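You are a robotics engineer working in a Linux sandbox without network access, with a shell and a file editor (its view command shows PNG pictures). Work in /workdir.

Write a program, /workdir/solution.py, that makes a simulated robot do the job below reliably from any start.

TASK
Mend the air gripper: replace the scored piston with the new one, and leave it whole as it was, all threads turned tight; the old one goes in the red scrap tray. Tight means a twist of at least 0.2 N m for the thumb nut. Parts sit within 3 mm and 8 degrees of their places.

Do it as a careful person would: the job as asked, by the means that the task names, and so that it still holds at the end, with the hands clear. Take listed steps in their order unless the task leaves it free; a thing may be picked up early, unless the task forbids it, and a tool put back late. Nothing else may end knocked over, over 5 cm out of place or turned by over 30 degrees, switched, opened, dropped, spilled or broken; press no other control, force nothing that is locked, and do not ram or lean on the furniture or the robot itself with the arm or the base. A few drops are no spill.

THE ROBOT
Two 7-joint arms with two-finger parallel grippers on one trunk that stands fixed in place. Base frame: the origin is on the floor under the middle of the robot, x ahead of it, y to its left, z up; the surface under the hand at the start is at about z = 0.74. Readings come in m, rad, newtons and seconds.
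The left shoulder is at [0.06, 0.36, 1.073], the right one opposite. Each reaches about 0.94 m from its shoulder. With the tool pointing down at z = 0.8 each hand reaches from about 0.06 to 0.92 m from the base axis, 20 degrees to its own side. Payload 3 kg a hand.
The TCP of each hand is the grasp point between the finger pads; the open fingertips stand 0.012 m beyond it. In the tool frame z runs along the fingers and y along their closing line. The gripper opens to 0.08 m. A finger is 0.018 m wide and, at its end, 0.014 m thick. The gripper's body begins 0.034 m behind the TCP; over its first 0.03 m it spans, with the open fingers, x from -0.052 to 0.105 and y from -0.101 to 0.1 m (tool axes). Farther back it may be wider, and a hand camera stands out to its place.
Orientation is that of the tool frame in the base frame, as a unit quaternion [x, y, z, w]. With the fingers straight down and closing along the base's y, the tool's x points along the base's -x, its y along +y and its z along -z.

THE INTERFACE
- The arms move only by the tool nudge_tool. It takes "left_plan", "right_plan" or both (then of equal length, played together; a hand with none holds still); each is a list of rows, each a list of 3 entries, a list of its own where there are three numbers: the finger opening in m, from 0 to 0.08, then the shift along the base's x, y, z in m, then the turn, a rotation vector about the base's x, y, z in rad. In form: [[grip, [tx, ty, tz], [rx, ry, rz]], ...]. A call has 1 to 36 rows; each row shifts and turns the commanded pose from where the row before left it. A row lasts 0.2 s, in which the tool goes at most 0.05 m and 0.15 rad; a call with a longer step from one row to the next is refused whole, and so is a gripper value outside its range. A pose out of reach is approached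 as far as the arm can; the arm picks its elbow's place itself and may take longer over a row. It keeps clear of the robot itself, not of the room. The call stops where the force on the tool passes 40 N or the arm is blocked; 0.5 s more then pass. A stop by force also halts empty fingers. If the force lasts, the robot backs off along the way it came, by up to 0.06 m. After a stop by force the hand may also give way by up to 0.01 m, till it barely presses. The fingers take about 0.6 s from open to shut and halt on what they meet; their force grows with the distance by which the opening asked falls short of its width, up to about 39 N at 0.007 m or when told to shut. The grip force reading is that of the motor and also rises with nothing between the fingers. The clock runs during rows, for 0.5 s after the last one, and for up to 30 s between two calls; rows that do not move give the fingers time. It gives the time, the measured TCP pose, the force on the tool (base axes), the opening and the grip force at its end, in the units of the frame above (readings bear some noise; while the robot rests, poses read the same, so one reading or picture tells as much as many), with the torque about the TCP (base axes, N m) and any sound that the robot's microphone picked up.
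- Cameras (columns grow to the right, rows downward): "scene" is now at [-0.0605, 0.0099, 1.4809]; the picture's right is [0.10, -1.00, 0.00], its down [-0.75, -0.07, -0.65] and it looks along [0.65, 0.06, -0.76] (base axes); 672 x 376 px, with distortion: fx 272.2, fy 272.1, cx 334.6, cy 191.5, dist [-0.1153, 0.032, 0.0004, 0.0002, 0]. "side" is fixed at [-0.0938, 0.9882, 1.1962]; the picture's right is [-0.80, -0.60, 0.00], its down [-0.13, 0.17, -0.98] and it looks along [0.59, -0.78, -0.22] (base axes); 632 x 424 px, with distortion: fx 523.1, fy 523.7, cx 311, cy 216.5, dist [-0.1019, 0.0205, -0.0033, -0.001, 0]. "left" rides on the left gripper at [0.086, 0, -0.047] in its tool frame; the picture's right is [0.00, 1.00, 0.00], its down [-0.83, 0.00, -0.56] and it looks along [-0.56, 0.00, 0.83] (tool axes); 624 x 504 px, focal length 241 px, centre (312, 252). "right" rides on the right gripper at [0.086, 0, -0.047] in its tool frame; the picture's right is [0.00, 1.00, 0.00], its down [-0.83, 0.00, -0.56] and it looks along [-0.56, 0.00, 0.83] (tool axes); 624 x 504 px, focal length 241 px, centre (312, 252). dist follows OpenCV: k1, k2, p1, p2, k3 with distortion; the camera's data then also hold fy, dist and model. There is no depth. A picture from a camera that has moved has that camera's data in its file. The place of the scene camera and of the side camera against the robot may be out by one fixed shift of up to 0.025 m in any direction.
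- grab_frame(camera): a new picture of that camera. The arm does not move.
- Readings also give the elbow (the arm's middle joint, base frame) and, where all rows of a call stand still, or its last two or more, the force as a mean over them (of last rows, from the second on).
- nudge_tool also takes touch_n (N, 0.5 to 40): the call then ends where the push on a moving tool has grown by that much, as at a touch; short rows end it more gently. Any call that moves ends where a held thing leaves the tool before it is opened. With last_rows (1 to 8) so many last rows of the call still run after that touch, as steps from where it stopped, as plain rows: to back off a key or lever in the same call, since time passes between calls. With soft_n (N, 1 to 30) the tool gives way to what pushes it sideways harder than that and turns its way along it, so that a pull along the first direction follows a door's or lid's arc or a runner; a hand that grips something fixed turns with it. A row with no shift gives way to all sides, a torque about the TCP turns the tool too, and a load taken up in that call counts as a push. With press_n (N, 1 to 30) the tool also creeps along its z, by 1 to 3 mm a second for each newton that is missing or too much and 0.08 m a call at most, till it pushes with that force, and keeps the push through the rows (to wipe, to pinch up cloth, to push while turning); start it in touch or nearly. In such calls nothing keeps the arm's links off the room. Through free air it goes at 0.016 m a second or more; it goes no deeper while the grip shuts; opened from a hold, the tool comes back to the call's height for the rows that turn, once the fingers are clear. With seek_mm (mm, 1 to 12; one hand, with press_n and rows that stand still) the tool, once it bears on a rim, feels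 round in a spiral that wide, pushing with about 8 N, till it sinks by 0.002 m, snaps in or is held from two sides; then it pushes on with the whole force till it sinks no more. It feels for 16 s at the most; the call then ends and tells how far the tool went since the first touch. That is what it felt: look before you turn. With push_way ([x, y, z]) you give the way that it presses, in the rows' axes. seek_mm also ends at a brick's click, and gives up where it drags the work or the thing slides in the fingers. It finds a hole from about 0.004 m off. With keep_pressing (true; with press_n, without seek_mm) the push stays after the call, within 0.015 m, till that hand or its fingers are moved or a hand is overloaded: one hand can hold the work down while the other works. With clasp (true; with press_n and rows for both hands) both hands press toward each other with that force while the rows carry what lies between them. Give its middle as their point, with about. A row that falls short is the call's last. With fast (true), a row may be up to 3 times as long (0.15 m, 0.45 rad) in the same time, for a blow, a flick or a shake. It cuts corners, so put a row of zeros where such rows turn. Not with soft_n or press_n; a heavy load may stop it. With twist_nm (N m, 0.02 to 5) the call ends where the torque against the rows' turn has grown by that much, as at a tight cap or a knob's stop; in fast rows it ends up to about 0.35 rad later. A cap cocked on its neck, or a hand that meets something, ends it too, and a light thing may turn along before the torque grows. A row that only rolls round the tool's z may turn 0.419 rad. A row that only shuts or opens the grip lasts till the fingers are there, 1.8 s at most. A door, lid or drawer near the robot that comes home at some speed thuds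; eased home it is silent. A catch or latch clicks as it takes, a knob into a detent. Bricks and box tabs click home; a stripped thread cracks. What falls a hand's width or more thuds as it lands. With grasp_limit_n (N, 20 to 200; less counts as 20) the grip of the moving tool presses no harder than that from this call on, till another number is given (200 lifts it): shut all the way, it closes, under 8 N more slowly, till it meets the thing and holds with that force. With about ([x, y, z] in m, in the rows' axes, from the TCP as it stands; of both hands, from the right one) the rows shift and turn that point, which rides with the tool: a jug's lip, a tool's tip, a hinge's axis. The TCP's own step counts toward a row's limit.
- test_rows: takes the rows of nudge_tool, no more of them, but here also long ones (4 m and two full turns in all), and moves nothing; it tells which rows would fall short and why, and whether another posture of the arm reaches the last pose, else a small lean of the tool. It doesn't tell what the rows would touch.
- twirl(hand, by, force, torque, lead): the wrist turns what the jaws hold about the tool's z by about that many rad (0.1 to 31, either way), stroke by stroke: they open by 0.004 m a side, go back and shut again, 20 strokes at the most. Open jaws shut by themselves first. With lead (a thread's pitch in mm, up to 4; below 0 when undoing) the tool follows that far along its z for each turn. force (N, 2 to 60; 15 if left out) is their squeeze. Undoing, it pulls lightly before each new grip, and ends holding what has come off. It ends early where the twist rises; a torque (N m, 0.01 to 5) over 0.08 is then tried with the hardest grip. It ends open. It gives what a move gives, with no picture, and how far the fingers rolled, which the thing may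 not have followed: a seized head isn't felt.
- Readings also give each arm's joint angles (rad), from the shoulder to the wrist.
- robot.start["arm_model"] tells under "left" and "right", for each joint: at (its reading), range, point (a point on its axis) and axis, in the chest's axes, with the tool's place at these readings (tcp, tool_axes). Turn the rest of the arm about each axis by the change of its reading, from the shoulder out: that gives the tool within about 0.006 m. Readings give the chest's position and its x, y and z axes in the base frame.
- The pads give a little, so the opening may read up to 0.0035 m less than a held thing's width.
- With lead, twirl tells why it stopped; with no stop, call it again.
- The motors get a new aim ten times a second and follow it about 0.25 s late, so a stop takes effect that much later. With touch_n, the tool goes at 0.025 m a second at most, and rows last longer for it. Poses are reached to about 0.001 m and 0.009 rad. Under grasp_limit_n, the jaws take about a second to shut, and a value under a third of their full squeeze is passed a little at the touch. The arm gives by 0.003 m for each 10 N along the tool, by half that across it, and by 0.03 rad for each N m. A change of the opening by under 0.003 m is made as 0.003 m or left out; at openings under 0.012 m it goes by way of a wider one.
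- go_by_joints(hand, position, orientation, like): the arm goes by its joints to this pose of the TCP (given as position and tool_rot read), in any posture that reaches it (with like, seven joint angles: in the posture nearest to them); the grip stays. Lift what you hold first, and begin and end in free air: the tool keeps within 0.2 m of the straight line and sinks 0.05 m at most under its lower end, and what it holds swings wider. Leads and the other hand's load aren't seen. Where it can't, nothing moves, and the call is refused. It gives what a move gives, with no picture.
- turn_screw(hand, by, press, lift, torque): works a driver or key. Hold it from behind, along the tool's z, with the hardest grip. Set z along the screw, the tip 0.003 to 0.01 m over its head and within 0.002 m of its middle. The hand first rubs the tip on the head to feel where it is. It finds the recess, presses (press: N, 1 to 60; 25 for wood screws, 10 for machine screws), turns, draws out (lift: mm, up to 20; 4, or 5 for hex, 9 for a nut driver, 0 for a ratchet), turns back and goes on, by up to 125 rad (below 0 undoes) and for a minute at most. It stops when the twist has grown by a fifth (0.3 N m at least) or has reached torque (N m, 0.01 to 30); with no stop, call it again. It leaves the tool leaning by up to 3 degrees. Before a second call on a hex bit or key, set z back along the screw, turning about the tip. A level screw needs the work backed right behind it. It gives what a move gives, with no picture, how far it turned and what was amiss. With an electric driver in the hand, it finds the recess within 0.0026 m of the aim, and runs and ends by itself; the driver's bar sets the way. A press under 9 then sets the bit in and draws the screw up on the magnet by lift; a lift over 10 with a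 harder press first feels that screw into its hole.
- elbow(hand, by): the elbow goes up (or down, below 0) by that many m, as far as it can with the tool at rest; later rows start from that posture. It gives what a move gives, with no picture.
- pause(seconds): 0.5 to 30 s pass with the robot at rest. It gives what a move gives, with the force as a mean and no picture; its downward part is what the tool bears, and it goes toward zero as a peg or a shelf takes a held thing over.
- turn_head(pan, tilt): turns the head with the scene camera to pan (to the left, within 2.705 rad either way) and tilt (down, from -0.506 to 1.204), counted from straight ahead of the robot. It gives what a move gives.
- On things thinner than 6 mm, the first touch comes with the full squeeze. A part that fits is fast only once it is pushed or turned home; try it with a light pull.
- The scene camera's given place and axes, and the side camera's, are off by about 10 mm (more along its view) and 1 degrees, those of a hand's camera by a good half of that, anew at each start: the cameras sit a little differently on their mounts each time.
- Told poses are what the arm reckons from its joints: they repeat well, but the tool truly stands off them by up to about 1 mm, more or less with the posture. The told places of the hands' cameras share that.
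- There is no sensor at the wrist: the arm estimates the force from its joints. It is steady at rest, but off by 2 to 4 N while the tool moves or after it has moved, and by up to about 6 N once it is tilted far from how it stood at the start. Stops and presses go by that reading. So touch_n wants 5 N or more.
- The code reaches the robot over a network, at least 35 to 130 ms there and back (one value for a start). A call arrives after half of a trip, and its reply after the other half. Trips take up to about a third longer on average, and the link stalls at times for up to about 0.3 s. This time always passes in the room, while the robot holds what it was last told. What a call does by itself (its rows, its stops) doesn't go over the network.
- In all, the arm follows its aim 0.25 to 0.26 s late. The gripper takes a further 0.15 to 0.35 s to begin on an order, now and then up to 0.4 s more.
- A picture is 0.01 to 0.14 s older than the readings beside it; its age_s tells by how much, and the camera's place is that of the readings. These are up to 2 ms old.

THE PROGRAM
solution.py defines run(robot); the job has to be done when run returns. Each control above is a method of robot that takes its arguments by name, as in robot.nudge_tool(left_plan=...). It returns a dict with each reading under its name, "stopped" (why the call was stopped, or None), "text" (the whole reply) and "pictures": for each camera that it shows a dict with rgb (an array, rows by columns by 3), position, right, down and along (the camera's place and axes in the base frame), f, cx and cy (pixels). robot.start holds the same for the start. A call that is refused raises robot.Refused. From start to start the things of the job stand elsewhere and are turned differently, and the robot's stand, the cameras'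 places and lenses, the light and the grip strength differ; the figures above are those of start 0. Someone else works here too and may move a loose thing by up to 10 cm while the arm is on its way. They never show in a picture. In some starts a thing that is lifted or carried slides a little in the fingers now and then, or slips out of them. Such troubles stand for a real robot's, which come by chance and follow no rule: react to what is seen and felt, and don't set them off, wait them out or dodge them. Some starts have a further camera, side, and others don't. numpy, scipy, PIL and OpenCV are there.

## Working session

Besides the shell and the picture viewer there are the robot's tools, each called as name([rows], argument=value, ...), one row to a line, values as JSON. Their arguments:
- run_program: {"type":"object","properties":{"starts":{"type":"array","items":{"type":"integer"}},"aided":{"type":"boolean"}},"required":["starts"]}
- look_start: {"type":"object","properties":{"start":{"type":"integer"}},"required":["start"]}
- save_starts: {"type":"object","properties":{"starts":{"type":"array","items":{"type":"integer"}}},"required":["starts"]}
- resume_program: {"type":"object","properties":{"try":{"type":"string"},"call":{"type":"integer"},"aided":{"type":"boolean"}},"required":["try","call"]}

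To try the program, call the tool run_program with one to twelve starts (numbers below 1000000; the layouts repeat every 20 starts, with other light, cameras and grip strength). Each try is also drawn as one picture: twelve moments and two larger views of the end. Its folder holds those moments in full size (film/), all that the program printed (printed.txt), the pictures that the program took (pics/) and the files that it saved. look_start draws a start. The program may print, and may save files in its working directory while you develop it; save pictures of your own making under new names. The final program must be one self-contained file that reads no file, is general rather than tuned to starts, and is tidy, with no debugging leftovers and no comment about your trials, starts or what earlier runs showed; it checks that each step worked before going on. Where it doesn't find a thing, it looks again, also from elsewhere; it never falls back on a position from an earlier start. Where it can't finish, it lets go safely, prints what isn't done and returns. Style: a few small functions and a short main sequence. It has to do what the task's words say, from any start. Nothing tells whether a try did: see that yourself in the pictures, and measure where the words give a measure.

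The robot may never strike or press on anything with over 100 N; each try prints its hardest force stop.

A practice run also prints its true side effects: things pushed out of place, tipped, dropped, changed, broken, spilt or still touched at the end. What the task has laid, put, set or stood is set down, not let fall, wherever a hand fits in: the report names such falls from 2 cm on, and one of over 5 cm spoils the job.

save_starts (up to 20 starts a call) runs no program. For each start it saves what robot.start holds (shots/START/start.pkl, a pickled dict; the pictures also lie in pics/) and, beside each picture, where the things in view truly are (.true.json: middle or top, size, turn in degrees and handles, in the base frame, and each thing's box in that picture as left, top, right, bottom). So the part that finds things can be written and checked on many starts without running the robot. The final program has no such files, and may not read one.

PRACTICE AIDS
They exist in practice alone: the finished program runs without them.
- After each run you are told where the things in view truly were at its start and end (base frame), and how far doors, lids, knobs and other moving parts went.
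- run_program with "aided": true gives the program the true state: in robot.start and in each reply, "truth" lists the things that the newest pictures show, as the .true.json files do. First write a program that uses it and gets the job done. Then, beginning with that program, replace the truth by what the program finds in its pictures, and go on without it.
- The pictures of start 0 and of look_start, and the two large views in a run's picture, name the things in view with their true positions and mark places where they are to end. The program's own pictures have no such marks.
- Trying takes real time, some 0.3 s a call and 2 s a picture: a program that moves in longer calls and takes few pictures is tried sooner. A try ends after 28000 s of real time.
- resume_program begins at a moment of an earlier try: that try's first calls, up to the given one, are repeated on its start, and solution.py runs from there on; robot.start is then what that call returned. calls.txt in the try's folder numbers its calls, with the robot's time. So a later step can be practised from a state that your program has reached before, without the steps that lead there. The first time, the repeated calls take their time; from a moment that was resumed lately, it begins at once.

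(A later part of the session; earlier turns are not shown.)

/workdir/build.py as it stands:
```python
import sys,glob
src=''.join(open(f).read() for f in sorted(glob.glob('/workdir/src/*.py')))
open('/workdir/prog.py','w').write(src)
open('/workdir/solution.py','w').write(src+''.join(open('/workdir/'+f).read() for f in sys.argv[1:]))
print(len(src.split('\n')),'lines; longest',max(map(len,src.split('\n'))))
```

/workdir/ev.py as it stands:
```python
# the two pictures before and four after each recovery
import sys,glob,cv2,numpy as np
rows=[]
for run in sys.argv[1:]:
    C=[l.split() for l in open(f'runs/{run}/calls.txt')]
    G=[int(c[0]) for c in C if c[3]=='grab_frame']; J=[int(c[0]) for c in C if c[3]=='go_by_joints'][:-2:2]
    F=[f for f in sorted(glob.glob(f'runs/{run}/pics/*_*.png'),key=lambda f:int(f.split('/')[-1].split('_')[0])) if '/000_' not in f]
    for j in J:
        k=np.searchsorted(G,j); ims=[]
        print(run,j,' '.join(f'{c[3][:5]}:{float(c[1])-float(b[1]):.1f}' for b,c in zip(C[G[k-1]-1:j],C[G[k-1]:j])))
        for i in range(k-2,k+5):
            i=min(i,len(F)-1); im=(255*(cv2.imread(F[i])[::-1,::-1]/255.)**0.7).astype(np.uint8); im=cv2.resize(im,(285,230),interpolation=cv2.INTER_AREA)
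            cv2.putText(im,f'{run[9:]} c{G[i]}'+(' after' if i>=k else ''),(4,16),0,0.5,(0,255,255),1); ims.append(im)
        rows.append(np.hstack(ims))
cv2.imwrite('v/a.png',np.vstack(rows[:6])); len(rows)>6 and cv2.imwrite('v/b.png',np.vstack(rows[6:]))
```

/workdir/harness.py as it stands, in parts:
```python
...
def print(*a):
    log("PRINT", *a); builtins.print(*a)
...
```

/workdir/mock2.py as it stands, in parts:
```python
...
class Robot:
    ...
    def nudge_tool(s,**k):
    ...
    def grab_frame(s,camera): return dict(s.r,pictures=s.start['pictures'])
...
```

```bash
cd /workdir; cat > solution.py <<'EOF'
import numpy as np
from scipy.spatial.transform import Rotation as Ro
def nuts(robot):
    r = robot.grab_frame(camera="left")
    return [(np.round(t['centre'], 4).tolist(), t['yaw']) for t in r['truth'] if t['name'] == 'thumb nut' and t['centre'][1] > 0.15]
def yaw(r):
    m = Ro.from_quat(r['left_tool_rot']).as_matrix(); return np.degrees(np.arctan2(-m[0, 1], m[1, 1]))
def run(robot):
    s = robot.start
    print(s['text'][-200:]); print('at resume', nuts(robot), 'yaw', yaw(s), s['left_moment'])
    Z = [0, 0, 0]
    r = robot.nudge_tool(left_plan=[[0.04, Z, Z]] * 2); print('open', r['left_moment'])
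    r = robot.nudge_tool(left_plan=[[0, Z, Z]]); print('shut', r['left_moment'], r['left_gripper_force'], nuts(robot))
    for k in range(14):
        r = robot.nudge_tool(left_plan=[[0, Z, [0, 0, -0.02]], [0, Z, Z], [0, Z, Z]])
        print(k, round(yaw(r), 1), r['left_moment'], r['left_contact_force'], nuts(robot))
    r = robot.nudge_tool(left_plan=[[0.04, Z, Z]]); print('open', r['left_moment'], nuts(robot))
EOF
```

```text
(no output)
```

resume_program(try="027_start122", call=806, aided=true)

```text
start 122: the program ran to its end; ended at 1533 s after 34 calls; force stops 0; side effects: none; picture: runs/029_start122/film.png
truly, at the start (base frame, m): new piston middle [0.527, 0.127, 0.77], turned -173.0 degrees; guide plate middle [0.67, 0.15, 0.813], turned -90.0 degrees; brass wedge middle [0.67, 0.15, 0.82], turned -90.0 degrees; gripper jaw middle [0.67, 0.119, 0.847], turned -90.0 degrees; gripper jaw middle [0.67, 0.18, 0.847], turned 90.0 degrees; cover plate middle [0.67, 0.15, 0.834], turned -90.0 degrees; thumb nut middle [0.67, 0.22, 0.848], turned -90.0 degrees; thumb nut middle [0.67, 0.08, 0.848], turned -90.0 degrees; scrap top [0.66, -0.19, 0.744], turned -90.0 degrees; red scrap tray middle [0.66, -0.19, 0.757], turned -90.0 degrees
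truly, at the end (base frame, m): guide plate middle [0.671, 0.15, 0.813], turned -90.0 degrees; brass wedge middle [0.671, 0.15, 0.82], turned -90.0 degrees; gripper jaw middle [0.67, 0.119, 0.847], turned -90.0 degrees; gripper jaw middle [0.671, 0.18, 0.847], turned 90.0 degrees; cover plate middle [0.67, 0.15, 0.834], turned -90.0 degrees; thumb nut middle [0.67, 0.22, 0.848], turned -85.0 degrees; thumb nut middle [0.67, 0.08, 0.848], turned -116.0 degrees; scored piston middle [0.659, -0.19, 0.774], turned -90.0 degrees; scrap top [0.66, -0.19, 0.744], turned -90.0 degrees; leaflet middle [0.959, 0.245, 0.873], turned -87.0 degrees; red scrap tray middle [0.66, -0.19, 0.757], turned -90.0 degrees
1, 1.0728]
chest axes: [[1.0, 0.0, 0.0], [0.0, 1.0, 0.0], [0.0, 0.0, 1.0]]
head pan, tilt: [-0.068, 0.833]
fingers rolled: 0.367
strokes: 2
stopped: the twist at the wrist rose to the torque asked for
at resume [([0.67, 0.22, 0.848], -83.0)] yaw -69.63694984658937 [-0.09, -0.06, 0.01]
open [-0.12, -0.04, 0.02]
shut [-0.03, 0.03, 0.16] 52.0 [([0.67, 0.22, 0.848], -83.0)]
0 -70.0 [-0.11, -0.31, 0.3] [-1.3, 0.9, 1.9] [([0.67, 0.22, 0.848], -83.0)]
1 -71.0 [-0.26, 0.27, 0.38] [0.1, 2.6, 2.7] [([0.67, 0.22, 0.848], -83.0)]
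2 -72.2 [-0.2, -0.22, 0.48] [2.3, 0.9, 1.1] [([0.67, 0.22, 0.848], -83.0)]
3 -73.5 [-0.32, -0.19, 0.39] [0.2, 2.4, 1.6] [([0.67, 0.22, 0.848], -84.0)]
4 -74.6 [-0.4, 0.33, 0.41] [0.3, 4.1, 2.2] [([0.67, 0.22, 0.848], -84.0)]
5 -75.8 [-0.34, 0.21, 0.38] [-0.5, 3.6, 1.8] [([0.67, 0.22, 0.848], -84.0)]
6 -76.9 [-0.33, 0.21, 0.47] [2.1, 2.5, -0.3] [([0.67, 0.22, 0.848], -84.0)]
7 -78.1 [-0.25, -0.32, 0.41] [2.2, 2.3, 0.4] [([0.67, 0.22, 0.848], -85.0)]
8 -79.3 [-0.25, -0.36, 0.25] [-2.2, 4.8, 2.1] [([0.67, 0.22, 0.848], -85.0)]
9 -80.5 [-0.29, 0.18, 0.35] [2.2, 2.9, 0.4] [([0.67, 0.22, 0.848], -85.0)]
10 -81.8 [-0.34, 0.09, 0.43] [3.2, 3.1, 0.8] [([0.67, 0.22, 0.848], -85.0)]
11 -83.1 [-0.3, -0.27, 0.23] [1.6, 2.9, 0.7] [([0.67, 0.22, 0.848], -85.0)]
12 -84.2 [-0.46, -0.02, 0.32] [3.0, 4.0, -0.5] [([0.67, 0.22, 0.848], -85.0)]
13 -85.4 [-0.36, -0.1, 0.18] [2.4, 3.4, -0.1] [([0.67, 0.22, 0.848], -85.0)]
open [-0.37, 0.11, 0.04] [([0.67, 0.22, 0.848], -85.0)]
```

```bash
cd /workdir; python3 build.py; cmp solution.py runs/027_start112/solution.py && echo same; python3 ev.py 027_start113 027_start117 027_start119; for s in 112 115; do echo; echo $s; awk '{d=$2-p; p=$2; if (NR>575) printf "%s:%.1f:%s ", $1,d,substr($4,1,3)}' runs/027_start$s/calls.txt; done; grep -il 'force' runs/027_start112/* 2>/dev/null; head -3 runs/027_start112/calls.txt
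```

```text
1047 lines; longest 119
same
027_start113 599 test_:7.8 nudge:1.6 nudge:2.1 nudge:1.9 nudge:1.4 nudge:3.0 nudge:5.0 go_by:2.9
027_start117 523 test_:0.5 nudge:1.6 nudge:3.2 nudge:1.9 test_:0.1 nudge:1.3 nudge:2.0 nudge:1.5 nudge:2.4 nudge:5.2 go_by:3.4
027_start117 575 nudge:2.9 nudge:1.4 nudge:2.7 nudge:3.6 go_by:1.0
027_start117 660 test_:0.7 nudge:2.0 nudge:2.2 nudge:3.1 nudge:5.2 go_by:1.0
027_start119 439 test_:0.7 nudge:1.9 nudge:2.6 nudge:1.4 test_:0.0 nudge:1.2 nudge:1.8 nudge:1.3 nudge:2.4 nudge:3.8 go_by:5.4
027_start119 665 test_:2.5 nudge:1.2 nudge:1.9 nudge:1.3 nudge:2.4 nudge:3.4 go_by:0.8

112
576:1.0:pau 577:0.1:gra 578:8.8:nud 579:2.7:nud 580:1.4:nud 581:0.0:tes 582:3.4:nud 583:1.0:pau 584:0.1:gra 585:0.1:tes 586:3.4:nud 587:1.0:pau 588:0.1:gra 589:0.6:tes 590:3.4:nud 591:1.2:pau 592:0.0:gra 593:0.1:tes 594:3.5:nud 595:1.1:pau 596:0.1:gra 597:0.4:tes 598:1.7:nud 599:2.1:nud 600:1.8:nud 601:0.1:tes 602:1.2:nud 603:2.9:nud 604:1.1:pau 605:0.0:gra 606:3.5:nud 607:0.9:nud 608:2.1:nud 609:0.9:nud 610:3.3:nud 611:1.6:nud 612:3.2:nud 613:1.5:nud 614:3.4:nud 615:1.6:nud 616:3.2:nud 617:1.5:nud 618:3.4:nud 619:1.5:nud 620:3.2:nud 621:1.5:nud 622:3.2:nud 623:1.5:nud 624:3.4:nud 625:1.5:nud 626:3.4:nud 627:1.5:nud 628:3.0:nud 629:1.7:nud 630:3.1:nud 631:1.6:nud 632:3.1:nud 633:1.6:nud 634:3.3:nud 635:1.7:nud 636:3.3:nud 637:1.6:nud 638:3.1:nud 639:1.6:nud 640:3.2:nud 641:1.5:nud 642:3.2:nud 643:1.5:nud 644:3.4:nud 645:1.5:nud 646:3.2:nud 647:7.1:twi 648:3.2:nud 649:7.2:twi 650:3.1:nud 651:7.1:twi 652:3.0:nud 653:15.0:twi 654:3.0:nud 655:2.7:nud 656:3.0:nud 657:12.2:twi 658:1.4:nud 659:0.0:tes 660:2.4:nud 661:1.0:pau 662:0.1:gra 663:0.1:tes 664:3.4:nud 665:1.0:pau 666:0.1:gra 667:0.4:tes 668:3.6:nud 669:1.0:pau 670:0.1:gra 671:0.1:tes 672:3.4:nud 673:1.0:pau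 674:0.0:gra 675:0.5:tes 676:1.6:nud 677:2.1:nud 678:1.8:nud 679:0.1:tes 680:1.1:nud 681:3.0:nud 682:1.0:pau 683:0.1:gra 684:3.6:nud 685:0.9:nud 686:1.3:nud 687:1.1:nud 688:1.5:nud 689:2.0:nud 690:0.9:nud 691:3.4:nud 692:1.5:nud 693:3.4:nud 694:1.6:nud 695:3.3:nud 696:2.1:nud 697:3.1:nud 698:1.6:nud 699:3.7:nud 700:1.8:nud 701:3.3:nud 702:1.6:nud 703:3.3:nud 704:1.6:nud 705:3.4:nud 706:1.5:nud 707:3.2:nud 708:1.5:nud 709:3.3:nud 710:2.3:nud 711:4.2:nud 712:1.5:nud 713:3.2:nud 714:1.5:nud 715:3.4:nud 716:1.5:nud 717:3.2:nud 718:1.5:nud 719:3.2:nud 720:1.5:nud 721:3.2:nud 722:1.8:nud 723:3.3:nud 724:1.5:nud 725:3.4:nud 726:1.7:nud 727:3.1:nud 728:7.2:twi 729:3.3:nud 730:7.2:twi 731:3.3:nud 732:7.3:twi 733:3.2:nud 734:7.1:twi 735:3.2:nud 736:12.3:twi 737:1.6:nud 738:2.7:nud 739:2.6:nud 740:13.1:twi 741:1.3:nud 742:0.1:tes 743:2.5:nud 744:1.1:pau 745:0.1:gra 746:0.1:tes 747:3.3:nud 748:1.1:pau 749:0.0:gra 750:2.4:nud 751:4.3:nud 752:2.0:go_ 753:1.2:nud 754:1.1:nud 755:1.5:go_ 
115
576:1.6:nud 577:1.4:nud 578:0.1:tes 579:3.4:nud 580:1.1:pau 581:0.1:gra 582:0.2:tes 583:3.4:nud 584:1.1:pau 585:0.1:gra 586:0.9:tes 587:3.5:nud 588:1.2:pau 589:0.0:gra 590:0.2:tes 591:3.6:nud 592:1.1:pau 593:0.1:gra 594:0.5:tes 595:1.8:nud 596:2.2:nud 597:1.9:nud 598:0.1:tes 599:1.3:nud 600:3.0:nud 601:1.1:pau 602:0.1:gra 603:3.6:nud 604:1.0:nud 605:2.1:nud 606:1.0:nud 607:3.2:nud 608:1.8:nud 609:3.4:nud 610:1.6:nud 611:3.3:nud 612:1.6:nud 613:3.2:nud 614:1.6:nud 615:3.4:nud 616:1.7:nud 617:3.5:nud 618:2.0:nud 619:3.4:nud 620:1.6:nud 621:3.4:nud 622:1.7:nud 623:3.4:nud 624:1.6:nud 625:3.6:nud 626:1.6:nud 627:3.5:nud 628:1.6:nud 629:3.2:nud 630:1.6:nud 631:3.4:nud 632:1.6:nud 633:3.1:nud 634:1.6:nud 635:3.8:nud 636:1.6:nud 637:3.5:nud 638:1.6:nud 639:3.4:nud 640:1.6:nud 641:3.4:nud 642:1.6:nud 643:3.5:nud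 644:7.3:twi 645:3.4:nud 646:7.3:twi 647:3.9:nud 648:7.3:twi 649:3.4:nud 650:15.2:twi 651:3.0:nud 652:2.8:nud 653:3.2:nud 654:7.3:twi 655:3.2:nud 656:12.4:twi 657:1.9:nud 658:2.8:nud 659:2.8:nud 660:12.4:twi 661:1.2:nud 662:0.1:tes 663:2.4:nud 664:1.2:pau 665:0.1:gra 666:0.1:tes 667:3.6:nud 668:1.1:pau 669:0.1:gra 670:0.5:tes 671:3.4:nud 672:1.1:pau 673:0.1:gra 674:0.2:tes 675:3.5:nud 676:1.1:pau 677:0.1:gra 678:0.5:tes 679:1.6:nud 680:2.2:nud 681:1.9:nud 682:0.2:tes 683:1.2:nud 684:3.3:nud 685:1.1:pau 686:0.1:gra 687:3.6:nud 688:1.1:nud 689:1.2:nud 690:1.1:nud 691:1.5:nud 692:2.0:nud 693:1.0:nud 694:3.6:nud 695:1.6:nud 696:3.5:nud 697:1.6:nud 698:3.2:nud 699:1.7:nud 700:3.2:nud 701:1.6:nud 702:3.5:nud 703:1.6:nud 704:3.2:nud 705:1.6:nud 706:3.4:nud 707:1.6:nud 708:3.5:nud 709:1.6:nud 710:3.2:nud 711:1.6:nud 712:3.4:nud 713:1.6:nud 714:3.4:nud 715:1.8:nud 716:3.4:nud 717:1.7:nud 718:3.4:nud 719:1.7:nud 720:3.2:nud 721:1.6:nud 722:3.3:nud 723:1.7:nud 724:3.2:nud 725:1.6:nud 726:3.4:nud 727:1.6:nud 728:3.4:nud 729:1.7:nud 730:3.4:nud 731:7.2:twi 732:3.1:nud 733:7.2:twi 734:3.2:nud 735:7.3:twi 736:3.4:nud 737:15.3:twi 738:3.0:nud 739:2.8:nud 740:3.1:nud 741:12.6:twi 742:1.4:nud 743:0.1:tes 744:2.5:nud 745:1.1:pau 746:0.1:gra 747:0.2:tes 748:3.4:nud 749:1.1:pau 750:0.1:gra 751:2.4:nud 752:3.9:nud 753:3.2:go_ 754:1.2:nud 755:1.2:nud 756:1.9:go_ runs/027_start112/solution.py
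1 4.5 s nudge_tool
2 4.5 s test_rows
3 6.5 s nudge_tool
```

View /workdir/v/a.png

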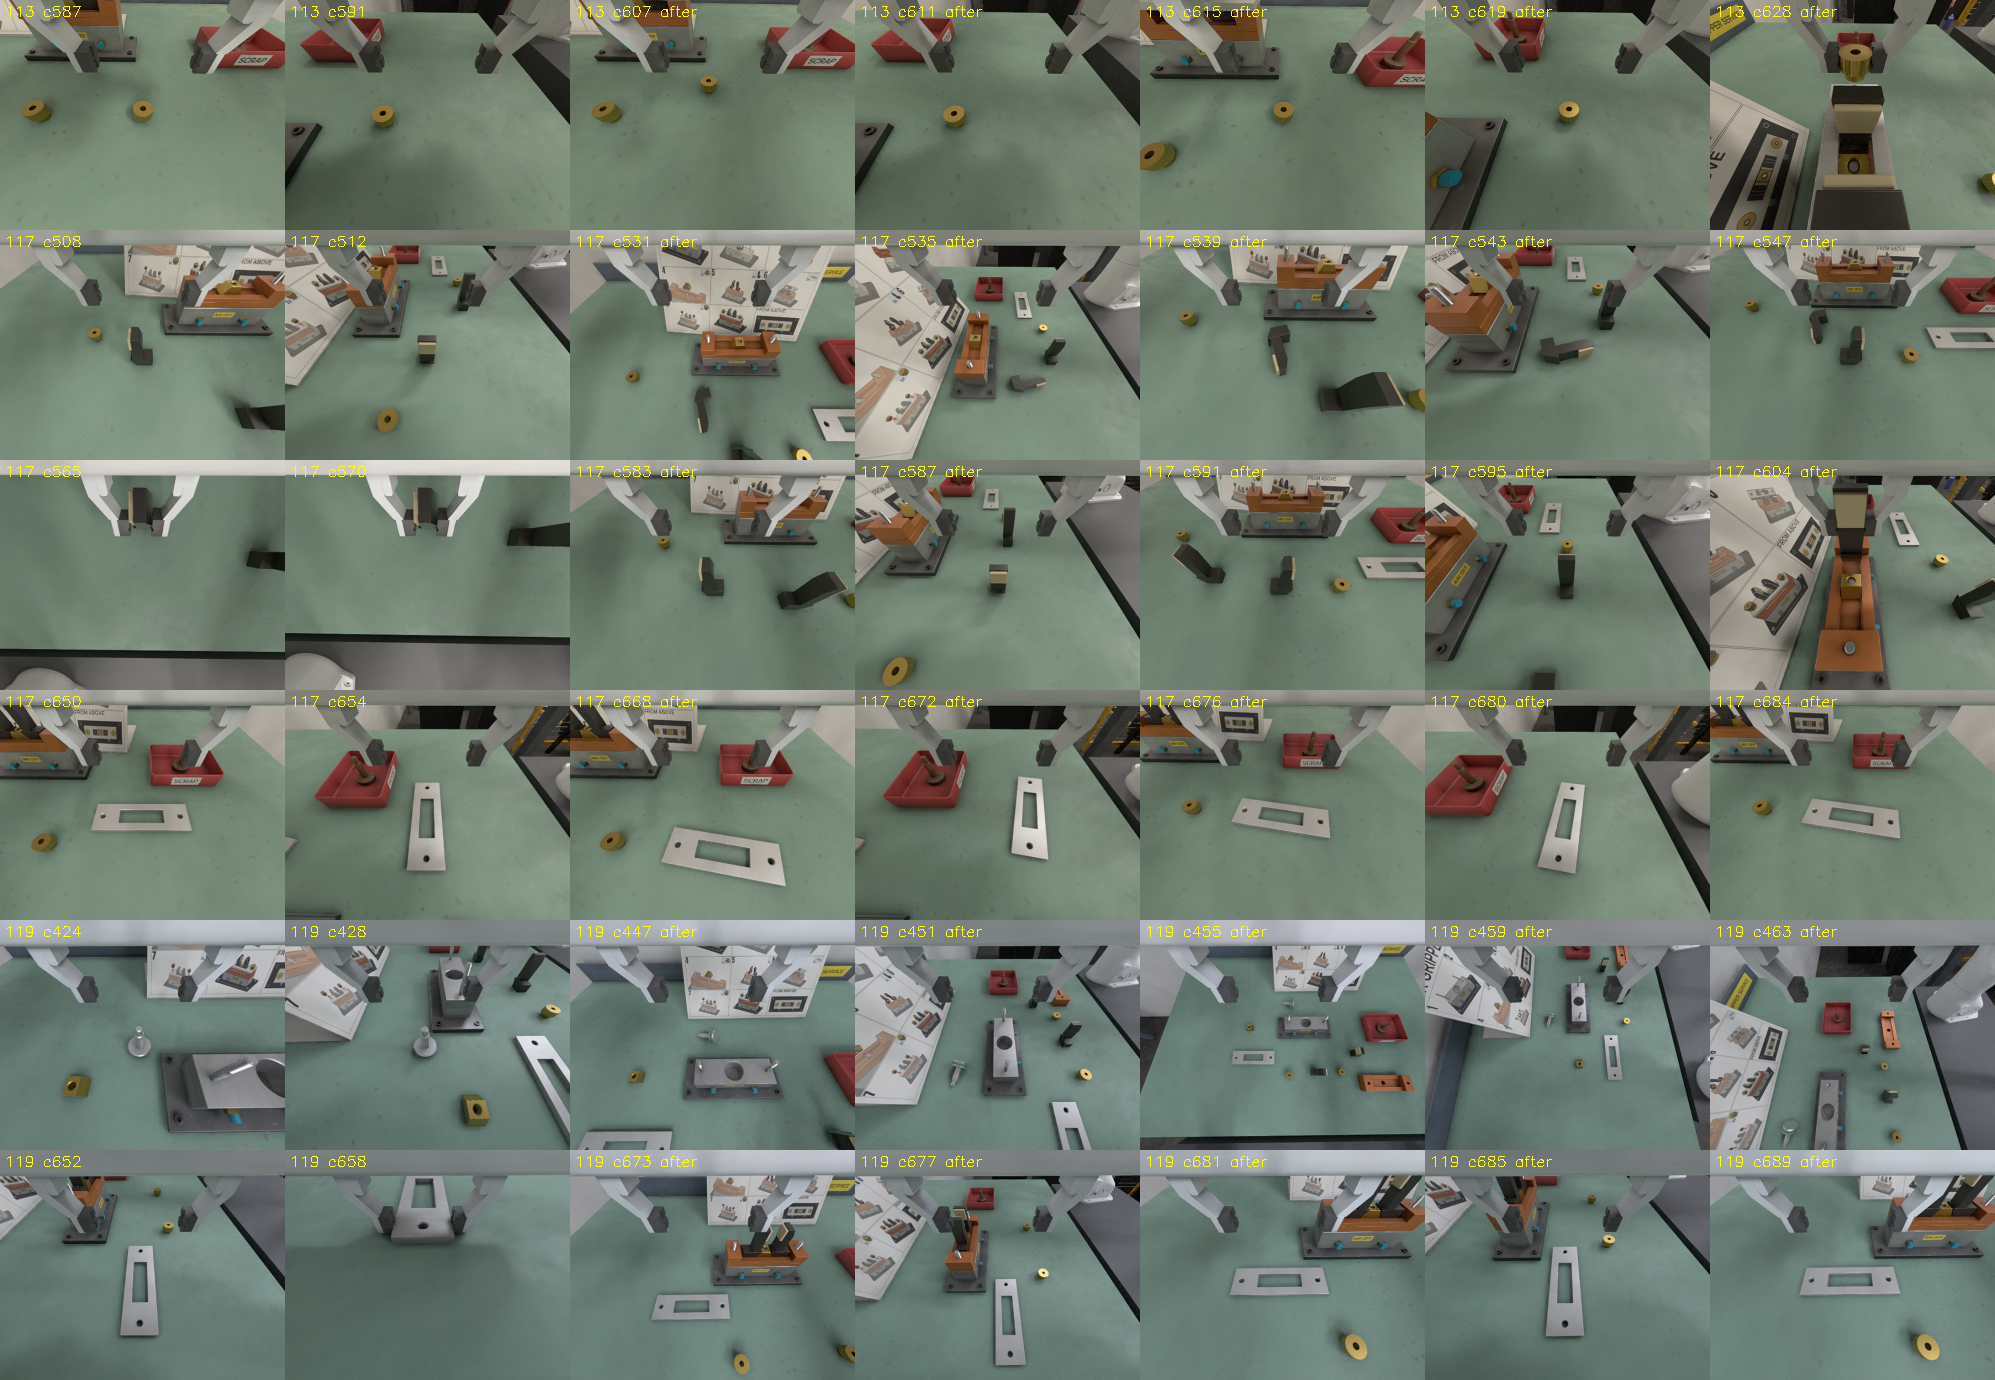

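```bash
cd /workdir; grep -h -B6 -A4 'STOP.*\(40\|force\)' runs/02[0-4]_start*/log.txt | grep -A4 -B6 -i 'twirl' | cut -c1-200 | tail -60; grep -h 'twirl True' -A1 runs/024_start*/log.txt | cut -c1-170 | head -30; cat > solution.py <<'EOF'
import numpy as np
def run(robot):
    s = robot.start
    print('\n'.join(l for l in s['text'].split('\n') if not l.startswith(('right', 'chest', 'head'))))
    robot.grab_frame(camera="left")
    Z = [0, 0, 0]
    for k in range(3):
        r = robot.nudge_tool(left_plan=[[0.0345, Z, Z]]); print(r['left_position'], r['left_finger_gap'], r['left_contact_force'], r['left_gripper_force'], r['stopped'])
    robot.grab_frame(camera="left")
EOF
```

```text
  twirl True rolled 1.1 yaw -131 t=1524.5 the twist at the wrist rose to the torque asked for
    . c908 t=1527.4 l p=[620.2 30.9 857.3] e=[-0.3 -0.1 -0.0] y-42 l0 F=[-0 -3 0] gap=24.3 sq=48  
--
  twirl True rolled 0.035 yaw -49 t=1545.6 the twist at the wrist rose to the torque asked for
    . c912 t=1546.8 l p=[620.2 30.8 857.3] e=[0.0 -0.1 0.0] y-49 l-0 F=[-0 0 0] gap=58.4 sq=0  
--
  twirl True rolled 1.1 yaw -125 t=1719.4 the twist at the wrist rose to the torque asked for
    . c986 t=1722.4 l p=[619.8 171.0 857.2] e=[-0.2 0.2 0.1] y-42 l0 F=[-0 0 -0] gap=24.6 sq=47  
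--
  twirl True rolled 0.017 yaw -42 t=1740.2 the twist at the wrist rose to the torque asked for
    . c990 t=1741.5 l p=[620.0 170.7 856.6] e=[-0.1 -0.1 -0.1] y-42 l-0 F=[-1 -1 1] gap=58.4 sq=0  
--
  twirl True rolled 1.1 yaw -126 t=1672.5 the twist at the wrist rose to the torque asked for
    . c948 t=1675.8 l p=[620.0 29.2 856.9] e=[0.5 0.1 -0.2] y-42 l0 F=[-0 -1 -1] gap=24.5 sq=52  
--
  twirl True rolled 0.0 yaw -44 t=1693.9 the twist at the wrist rose to the torque asked for
    . c952 t=1695.3 l p=[619.7 29.4 856.7] e=[0.0 0.0 -0.1] y-44 l0 F=[0 1 -2] gap=58.4 sq=0  
--
  twirl True rolled 1.1 yaw -126 t=1869.1 the twist at the wrist rose to the torque asked for
    . c1026 t=1872.0 l p=[619.7 169.6 857.0] e=[-0.1 0.1 -0.3] y-42 l0 F=[-1 -2 -1] gap=24.5 sq=53  
--
  twirl True rolled 0.0 yaw -42 t=1890.3 the twist at the wrist rose to the torque asked for
    . c1030 t=1891.7 l p=[619.9 169.3 857.7] e=[0.0 0.0 0.0] y-42 l-0 F=[0 -1 -1] gap=58.4 sq=0  
--
  twirl True rolled 1.082 yaw -125 t=2346.7 the twist at the wrist rose to the torque asked for
    . c1417 t=2349.6 l p=[620.1 -70.1 857.6] e=[-0.0 0.2 0.4] y-42 l0 F=[-1 2 4] gap=24.6 sq=50  
--
  twirl True rolled 0.017 yaw -42 t=2367.5 the twist at the wrist rose to the torque asked for
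    . c1421 t=2368.9 l p=[620.0 -70.0 856.9] e=[0.0 0.0 0.0] y-42 l0 F=[1 -2 1] gap=58.4 sq=0  
--
```

resume_program(try="027_start112", call=736, aided=true)

```text
start 112: the program ran to its end; ended at 1339 s after 5 calls; force stops 1, the hardest at 40 N; side effects: none; picture: runs/030_start112/film.png
truly, at the start (base frame, m): new piston middle [0.625, 0.257, 0.77], turned -164.0 degrees; guide plate middle [0.62, 0.1, 0.813], turned -90.0 degrees; brass wedge middle [0.62, 0.1, 0.82], turned -90.0 degrees; gripper jaw middle [0.62, 0.069, 0.847], turned -90.0 degrees; gripper jaw middle [0.62, 0.13, 0.847], turned 90.0 degrees; cover plate middle [0.62, 0.1, 0.834], turned -90.0 degrees; thumb nut middle [0.62, 0.17, 0.848], turned -90.0 degrees; thumb nut middle [0.62, 0.03, 0.848], turned -90.0 degrees; scrap top [0.61, -0.24, 0.744], turned -90.0 degrees; red scrap tray middle [0.61, -0.24, 0.757], turned -90.0 degrees; leaflet middle [0.93, 0.029, 0.873], turned -88.0 degrees
truly, at the end (base frame, m): new piston middle [0.62, 0.1, 0.794], turned -164.0 degrees; guide plate middle [0.62, 0.1, 0.813], turned -90.0 degrees; brass wedge middle [0.62, 0.1, 0.82], turned -90.0 degrees; gripper jaw middle [0.62, 0.07, 0.847], turned -90.0 degrees; gripper jaw middle [0.621, 0.131, 0.847], turned 90.0 degrees; cover plate middle [0.62, 0.1, 0.834], turned -90.0 degrees; thumb nut middle [0.62, 0.17, 0.848], turned -122.0 degrees; thumb nut middle [0.62, 0.03, 0.848], turned -115.0 degrees; scored piston middle [0.611, -0.241, 0.774], turned -90.0 degrees; scrap top [0.61, -0.24, 0.744], turned -90.0 degrees; leaflet middle [0.93, 0.029, 0.873], turned -88.0 degrees; red scrap tray middle [0.61, -0.24, 0.757], turned -90.0 degrees
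time: 1336.1
left_position: [0.6202, 0.1691, 0.8574]
left_tool_rot: [0.396, 0.918, 0.002, -0.002]
left_contact_force: [0.5, -2.7, -3.0]
left_mean force: [0.49, -2.79, -3.01]
left_moment: [-0.02, -0.05, 0.07]
left_finger_gap: 0.0383
left_gripper_force: 0.0
left_joint angles: [0.159, 0.447, 0.171, 2.059, -0.129, 0.648, -0.398]
left_elbow: [0.2651, 0.313, 1.3232]
stops so far: 1, the hardest at 40 N
fingers rolled: 0.017
strokes: 2
stopped: the twist at the wrist rose to the torque asked for
[0.6202, 0.1691, 0.8574] 0.0345 [0.5, -2.8, -3.0] 0.2 None
[0.6202, 0.1691, 0.8574] 0.0345 [0.5, -2.8, -3.0] 0.0 None
[0.6202, 0.1691, 0.8574] 0.0345 [0.4, -2.8, -3.0] 0.1 None
```

```bash
cd /workdir; python3 build.py; grep -H 'STOP' runs/0[12]*_start*/log.txt | grep -v 'touch\|injected\|leaves\|left the\|slipped\|None' | sed 's/.*STOP//' | cut -c1-70 | sort | uniq -c | sort -rn | head; grep -H -B3 -A2 'STOP.*\(passed\|40 N\|force on\)' runs/0[12]*_start*/log.txt | cut -c1-210 | tail -70
```

```text
1047 lines; longest 119
    194  stopped in row 10 (left hand): the force on the tool changed by as mu
    162  stopped in row 11 (left hand): the force on the tool changed by as mu
     88  stopped in row 12 (left hand): the force on the tool changed by as mu
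     66  stopped in row 4 (left hand): the force on the tool changed by as muc
     60  stopped in row 5 (left hand): the force on the tool passed its limit 
     49  stopped in row 5 (left hand): the force on the tool changed by as muc
     44  stopped in row 9 (left hand): the force on the tool changed by as muc
     44  stopped in row 23 (left hand): the force on the tool changed by as mu
     37  stopped in row 8 (left hand): the force on the tool changed by as muc
     27  stopped in row 4 (left hand): the force on the tool passed its limit 
--
runs/024_start91/log.txt-    . c497 t=871.9 l p=[569.6 279.2 801.6] e=[-0.4 -0.8 -0.2] y-90 l-0 F=[-0 -1 -2] gap=23.9 sq=44  
runs/024_start91/log.txt-   pic 60 c499
runs/024_start91/log.txt-  hold ok 1.40 vs 1.41 by 0.0 jaw at [570 286 789] h0 t0 ERR [0.8 -0.1 0.9] true y90.0 t0
runs/024_start91/log.txt:    . c500 t=876.6 l p=[570.3 279.7 792.6] e=[0.3 -0.3 10.8] y-90 l-0 F=[-1 -2 -2] gap=23.9 sq=44  STOP stopped in row 11 (left hand): the force on the tool changed by as muc
runs/024_start91/log.txt-  lowered ok short 0.8
runs/024_start91/log.txt-    . c501 t=878.0 l p=[570.4 279.7 792.6] e=[0.1 0.0 0.0] y-90 l-0 F=[-1 -2 1] gap=44.1 sq=0  
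--
runs/024_start91/log.txt-    . c524 t=908.8 l p=[370.2 -19.5 801.1] e=[0.2 0.5 -0.4] y-90 l-0 F=[1 1 -2] gap=23.9 sq=44  
runs/024_start91/log.txt-   pic 65 c526
runs/024_start91/log.txt-  hold ok 1.42 vs 1.44 by 0.0 jaw at [370 -26 789] h-180 t0 ERR [0.4 0.2 0.8] true y-90.0 t0
runs/024_start91/log.txt:    . c527 t=913.6 l p=[370.2 -19.8 792.1] e=[0.2 0.2 10.6] y-90 l-0 F=[1 -0 -2] gap=23.9 sq=44  STOP stopped in row 10 (left hand): the force on the tool changed by as muc
runs/024_start91/log.txt-  lowered ok short 0.6
runs/024_start91/log.txt-    . c528 t=914.9 l p=[369.8 -19.8 792.3] e=[-0.4 0.0 0.2] y-90 l0 F=[1 -1 1] gap=44.1 sq=0  
--
runs/024_start91/log.txt-    . c551 t=946.0 l p=[399.7 -190.4 767.8] e=[-0.3 -0.4 -0.3] y-90 l-0 F=[-0 1 0] gap=23.9 sq=44  
runs/024_start91/log.txt-   pic 70 c553
runs/024_start91/log.txt-  hold ok 1.43 vs 1.43 by 0.0 wedge at [399 -191 758] h-0 t0 ERR [0.5 -1.5 0.3] true y-90.0 t1
runs/024_start91/log.txt:    . c554 t=950.3 l p=[400.1 -191.3 758.7] e=[0.1 -1.3 10.6] y-90 l-0 F=[-1 1 2] gap=23.9 sq=44  STOP stopped in row 10 (left hand): the force on the tool changed by as muc
runs/024_start91/log.txt-  lowered ok short 0.6
runs/024_start91/log.txt-    . c555 t=951.6 l p=[399.7 -190.6 758.8] e=[-0.4 0.7 0.1] y-90 l-0 F=[-1 0 1] gap=43.7 sq=0  
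--
runs/024_start91/log.txt-    . c578 t=984.9 l p=[470.8 369.6 766.3] e=[0.8 -0.4 0.6] y-90 l-0 F=[-1 -1 -5] gap=54.0 sq=44  
runs/024_start91/log.txt-   pic 75 c580
runs/024_start91/log.txt-  hold ok 1.13 vs 1.14 by 0.0 guide plate at [471 370 767] h0 t0 ERR [0.7 -0.4 -1.1] true y-90.0 t0
runs/024_start91/log.txt:    . c581 t=990.4 l p=[470.6 370.0 754.8] e=[0.6 0.0 9.1] y-90 l-0 F=[-0 -0 -5] gap=54.0 sq=44  STOP stopped in row 11 (left hand): the force on the tool changed by as muc
runs/024_start91/log.txt-  lowered ok short -0.9
runs/024_start91/log.txt-    . c582 t=991.5 l p=[470.8 370.0 755.0] e=[0.2 0.0 0.2] y-90 l-0 F=[-1 -0 0] gap=73.7 sq=0  
--
runs/024_start91/log.txt-    . c616 t=1050.4 r p=[559.6 -290.0 798.9] e=[-0.1 0.6 0.1] y-90 l-0 F=[-0 -2 -2] gap=13.3 sq=44  
runs/024_start91/log.txt-   pic 82 c618
runs/024_start91/log.txt-  hold ok 0.91 vs 0.91 by 0.0 scored piston at [560 -291 783] h-0 t0 ERR [-0.5 0.5 0.4] true y-91.0 t0
runs/024_start91/log.txt:    . c619 t=1055.6 r p=[560.8 -290.1 789.1] e=[1.1 0.5 10.1] y-90 l-0 F=[1 -1 0] gap=13.3 sq=44  STOP stopped in row 11 (right hand): the force on the tool changed by as mu
runs/024_start91/log.txt-  lowered ok short 0.1
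runs/024_start91/log.txt-    . c620 t=1057.0 r p=[559.8 -290.3 788.8] e=[-1.0 -0.2 -0.3] y-90 l-0 F=[0 -2 -1] gap=33.1 sq=0  
--
runs/024_start91/log.txt-    . c722 t=1208.3 l p=[570.5 48.7 874.8] e=[0.2 -0.8 -0.3] y-90 l-0 F=[-0 1 -4] gap=54.0 sq=44  
runs/024_start91/log.txt-   pic 99 c724
runs/024_start91/log.txt-  hold ok 1.19 vs 1.19 by 0.0 guide plate at [570 48 877] h0 t0 ERR [0.3 -0.8 -0.0] true y-90.0 t0
runs/024_start91/log.txt:    . c726 t=1220.6 l p=[570.7 49.0 811.1] e=[0.4 -0.5 3.0] y-90 l-0 F=[1 0 -3] gap=54.0 sq=44  STOP stopped in row 8 (left hand): the force on the tool changed by as much
runs/024_start91/log.txt-  lowered ok short -0.0
runs/024_start91/log.txt-    . c727 t=1222.0 l p=[570.2 49.1 811.3] e=[-0.5 0.1 0.2] y-90 l-0 F=[1 0 1] gap=73.7 sq=0  
--
runs/024_start91/log.txt-    . c797 t=1318.5 l p=[569.5 49.7 852.7] e=[-0.8 0.3 0.4] y-90 l-0 F=[-0 -1 0] gap=23.9 sq=44  
runs/024_start91/log.txt-   pic 112 c799
runs/024_start91/log.txt-  hold ok 1.35 vs 1.37 by 0.0 wedge at [570 49 842] h-0 t0 ERR [-0.4 -0.6 0.1] true y-90.0 t0
runs/024_start91/log.txt:    . c800 t=1324.3 l p=[570.5 49.2 830.2] e=[0.2 -0.2 3.3] y-90 l-0 F=[-0 0 2] gap=23.9 sq=44  STOP stopped in row 17 (left hand): the force on the tool changed by as muc
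runs/024_start91/log.txt-  lowered ok short 0.3
runs/024_start91/log.txt-    . c801 t=1325.6 l p=[570.6 49.3 830.2] e=[0.1 0.1 0.0] y-90 l0 F=[0 -0 2] gap=43.7 sq=0  
--
runs/024_start91/log.txt-    . c824 t=1355.3 l p=[570.3 25.2 890.8] e=[0.1 -0.2 -0.4] y-90 l-0 F=[1 -0 -2] gap=23.9 sq=44  
runs/024_start91/log.txt-   pic 117 c826
runs/024_start91/log.txt-  hold ok 1.32 vs 1.32 by 0.0 jaw at [570 19 878] h180 t0 ERR [0.2 -1.3 0.0] true y-90.0 t0
runs/024_start91/log.txt:    . c827 t=1362.5 l p=[570.3 24.7 860.0] e=[0.1 -0.7 3.0] y-90 l-0 F=[1 -1 -2] gap=23.9 sq=44  STOP stopped in row 23 (left hand): the force on the tool changed by as muc
runs/024_start91/log.txt-  lowered ok short -0.0
runs/024_start91/log.txt-    . c828 t=1363.8 l p=[570.4 24.7 860.1] e=[0.1 0.0 0.1] y-90 l-0 F=[1 -1 1] gap=44.1 sq=0  
--
runs/024_start91/log.txt-    . c851 t=1393.6 l p=[570.6 73.5 891.3] e=[0.3 -0.1 0.2] y-90 l-0 F=[-0 -0 -1] gap=23.9 sq=44  
runs/024_start91/log.txt-   pic 122 c853
runs/024_start91/log.txt-  hold ok 1.34 vs 1.34 by 0.0 jaw at [571 80 878] h0 t0 ERR [0.6 -0.7 -0.0] true y90.0 t0
runs/024_start91/log.txt:    . c854 t=1400.7 l p=[570.5 73.3 859.6] e=[0.2 -0.3 2.7] y-90 l-0 F=[-0 -0 -2] gap=23.9 sq=44  STOP stopped in row 23 (left hand): the force on the tool changed by as muc
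runs/024_start91/log.txt-  lowered ok short -0.3
runs/024_start91/log.txt-    . c855 t=1402.1 l p=[570.7 73.2 859.7] e=[0.2 -0.1 0.1] y-90 l-0 F=[0 -0 1] gap=44.1 sq=0  
--
runs/024_start91/log.txt-    . c941 t=1520.9 l p=[571.2 116.0 909.9] e=[0.9 0.3 -0.1] y-90 l-0 F=[-0 0 -1] gap=53.6 sq=44  
runs/024_start91/log.txt-   pic 139 c943
runs/024_start91/log.txt-  hold ok 1.37 vs 1.38 by 0.0 cover plate at [571 50 900] h-0 t0 ERR [1.0 -0.3 0.3] true y90.0 t180
runs/024_start91/log.txt:    . c945 t=1533.6 l p=[571.0 115.6 843.5] e=[0.7 -0.1 3.3] y-90 l-0 F=[-0 -0 2] gap=53.6 sq=44  STOP stopped in row 10 (left hand): the force on the tool changed by as muc
runs/024_start91/log.txt-  lowered ok short 0.3
runs/024_start91/log.txt-    . c946 t=1534.8 l p=[571.0 115.6 843.5] e=[0.0 0.0 0.0] y-90 l-0 F=[-0 -1 2] gap=73.7 sq=0  
```

```bash
cd /workdir; grep -H -B3 -A2 'STOP.*passed its limit' runs/02[0-4]_start*/log.txt | sed 's/runs\///; s/.log.txt//' | cut -c1-150 | tail -60; echo; grep -H 'STOP.*passed its limit' runs/02[0-4]_start*/log.txt | wc -l; ls -d runs/02[0-4]_start* | wc -l
```

```text
024_start74-   pic 80 c594
024_start74:    . c596 t=1114.7 l p=[794.4 79.5 856.6] e=[1.9 -0.5 13.3] y-90 l0 F=[-1 0 2] gap=79.5 sq=0  STOP stopped in row 14 (left hand): the for
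024_start74-PRINT Trying again: the left hand was stopped on its way, or has lost its load.
024_start74-    . c597 t=1119.8 l p=[348.7 600.2 1100.2] e=[-1.3 0.2 0.2] y0 l0 F=[0 0 -1] gap=79.5 sq=0  
--
024_start74-  examine new piston [810 112 753]
024_start74-    . c992 t=2216.1 l p=[810.7 111.9 843.0] e=[0.7 -0.6 -0.3] y0 l0 F=[-0 0 -2] gap=80.1 sq=0  
024_start74-   pic 170 c994
024_start74:    . c996 t=2221.0 l p=[809.9 111.7 848.4] e=[-0.1 -0.8 5.1] y-90 l0 F=[-5 2 2] gap=80.1 sq=0  STOP stopped in row 14 (left hand): the fo
024_start74-PRINT Trying again: the left hand was stopped on its way, or has lost its load.
024_start74-    . c997 t=2226.4 l p=[351.1 599.7 1100.7] e=[1.1 -0.3 0.7] y0 l0 F=[-0 2 -1] gap=80.1 sq=0  
--
024_start74-  examine new piston [810 112 753]
024_start74-    . c1499 t=3572.6 l p=[809.5 111.7 844.2] e=[-0.5 -0.8 0.9] y0 l0 F=[-2 0 -0] gap=80.1 sq=0  
024_start74-   pic 286 c1501
024_start74:    . c1503 t=3577.5 l p=[810.3 112.4 848.2] e=[0.3 -0.1 4.9] y-90 l0 F=[-4 3 1] gap=80.1 sq=0  STOP stopped in row 14 (left hand): the fo
024_start74-PRINT Trying again: the left hand was stopped on its way, or has lost its load.
024_start74-    . c1504 t=3582.2 l p=[349.1 599.6 1100.0] e=[-0.9 -0.4 0.0] y0 l0 F=[-0 0 -0] gap=80.1 sq=0  
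--
024_start74-  examine new piston [810 112 753]
024_start74-    . c1576 t=3770.5 l p=[810.5 111.5 843.7] e=[0.5 -1.0 0.4] y0 l0 F=[-1 0 -1] gap=80.1 sq=0  
024_start74-   pic 303 c1578
024_start74:    . c1580 t=3775.4 l p=[810.3 112.5 849.3] e=[0.3 0.0 6.0] y-90 l0 F=[-3 1 2] gap=80.1 sq=0  STOP stopped in row 14 (left hand): the for
024_start74-PRINT Trying again: the left hand was stopped on its way, or has lost its load.
024_start74-    . c1581 t=3780.0 l p=[349.1 599.6 1099.4] e=[-0.9 -0.4 -0.6] y0 l0 F=[-2 1 -0] gap=80.1 sq=0  
--
024_start74-  anyhow 0.43 new piston at [848 90 769] h117 t59 ERR [281.5 -65.3 -44.7] true y-135.0 t17
024_start74-  examined -> True new piston at [848 90 769] h117 t59 ERR [281.5 -65.3 -44.7] true y-135.0 t17
024_start74-  STOCK new piston: []
024_start74:    . c1725 t=4173.5 l p=[858.7 84.1 841.6] e=[-1.2 -2.1 22.7] y-196 l25 F=[-10 2 3] gap=33.6 sq=0  STOP stopped in row 16 (left hand): th
024_start74-PRINT Trying again: the left hand was stopped on its way, or has lost its load.
024_start74-    . c1726 t=4179.5 l p=[352.4 599.9 1097.8] e=[2.4 -0.1 -2.2] y0 l0 F=[-1 0 -1] gap=33.6 sq=0  
--
024_start74-  anyhow 0.49 new piston at [853 -71 764] h90 t82 ERR [286.8 -226.0 -49.5] true y-135.0 t17
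024_start74-  examined -> True new piston at [853 -71 764] h90 t82 ERR [286.8 -226.0 -49.5] true y-135.0 t17
024_start74-  STOCK new piston: []
024_start74:    . c1807 t=4428.8 r p=[864.6 -72.1 846.3] e=[-3.0 -1.3 37.4] y1 l-25 F=[-4 -1 1] gap=33.3 sq=0  STOP stopped in row 15 (right hand): th
024_start74-PRINT Trying again: the right hand was stopped on its way, or has lost its load.
024_start74-    . c1808 t=4430.0 l p=[349.8 600.3 1100.5] e=[-0.2 0.3 0.5] y0 l0 F=[-1 0 -2] gap=80.1 sq=0  
--
024_start87-    . c1240 t=2068.7 l p=[619.8 119.8 865.0] e=[-0.1 0.1 2.7] y-90 l-0 F=[1 2 0] gap=24.9 sq=48  STOP stopped in row 12 (left hand): the f
024_start87-  lowered ok short -0.3
024_start87-    . c1241 t=2069.6 l p=[619.8 119.8 865.0] e=[0.0 0.0 1.0] y-90 l0 F=[-0 2 3] gap=24.9 sq=48  
024_start87:    . c1242 t=2070.9 l p=[620.0 119.7 864.2] e=[0.2 -0.1 0.2] y-138 l0 F=[-2 1 2] gap=24.9 sq=48  STOP stopped in row 4 (left hand): the f
024_start87-    . c1243 t=2071.8 l p=[620.2 119.7 869.9] e=[0.2 0.0 0.7] y-61 l-0 F=[-2 0 -0] gap=24.9 sq=48  
024_start87-    . c1244 t=2073.4 l p=[619.8 119.7 864.7] e=[0.0 -0.1 0.7] y-90 l0 F=[-2 2 2] gap=24.9 sq=48  
--
024_start88-    . c952 t=1616.0 l p=[570.1 -70.6 865.2] e=[0.0 -0.1 2.9] y-90 l-0 F=[0 -2 1] gap=24.5 sq=43  STOP stopped in row 12 (left hand): the f
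024_start88-  lowered ok short -0.1
024_start88-    . c953 t=1617.0 l p=[570.1 -70.7 865.2] e=[0.0 -0.1 1.0] y-90 l0 F=[1 -0 4] gap=24.5 sq=43  
024_start88:    . c954 t=1618.1 l p=[570.1 -70.6 865.1] e=[0.0 0.0 0.9] y-138 l0 F=[2 -2 0] gap=24.5 sq=42  STOP stopped in row 3 (left hand): the for
024_start88-    . c955 t=1619.0 l p=[569.9 -70.4 870.3] e=[-0.2 0.2 0.2] y-83 l-0 F=[2 -1 -3] gap=24.5 sq=43  
024_start88-    . c956 t=1620.4 l p=[570.0 -70.5 865.0] e=[-0.1 0.1 0.8] y-90 l0 F=[-0 -0 1] gap=24.5 sq=43  
--
024_start91-  examined -> True new piston at [513 195 770] h0 t0 ERR [0.7 -0.5 0.0] true y-114.0 t0
024_start91-    . c427 t=766.4 l p=[407.5 63.9 796.7] e=[0.3 0.3 0.0] y-93 l0 F=[-1 -0 -0] gap=73.7 sq=0  
024_start91-    . c428 t=768.5 l p=[407.3 64.3 761.7] e=[0.1 0.7 0.3] y-93 l0 F=[0 -0 0] gap=73.7 sq=0  
024_start91:    . c429 t=769.8 l p=[407.3 63.3 762.6] e=[0.1 -0.3 1.2] y-93 l0 F=[0 0 -1] gap=45.2 sq=0  STOP stopped in row 2 (left hand): the force 
024_start91-PRINT Trying again: the fingers have not closed on the cover plate.
024_start91-    . c430 t=771.1 l p=[407.5 63.1 762.7] e=[0.2 -0.2 0.1] y-93 l-0 F=[0 0 1] gap=40.3 sq=0  

18
50
```

```bash
cd /workdir; cat drops.py; python3 build.py harness.py drops.py
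```

```text
DROP = 0.22
1047 lines; longest 119
```

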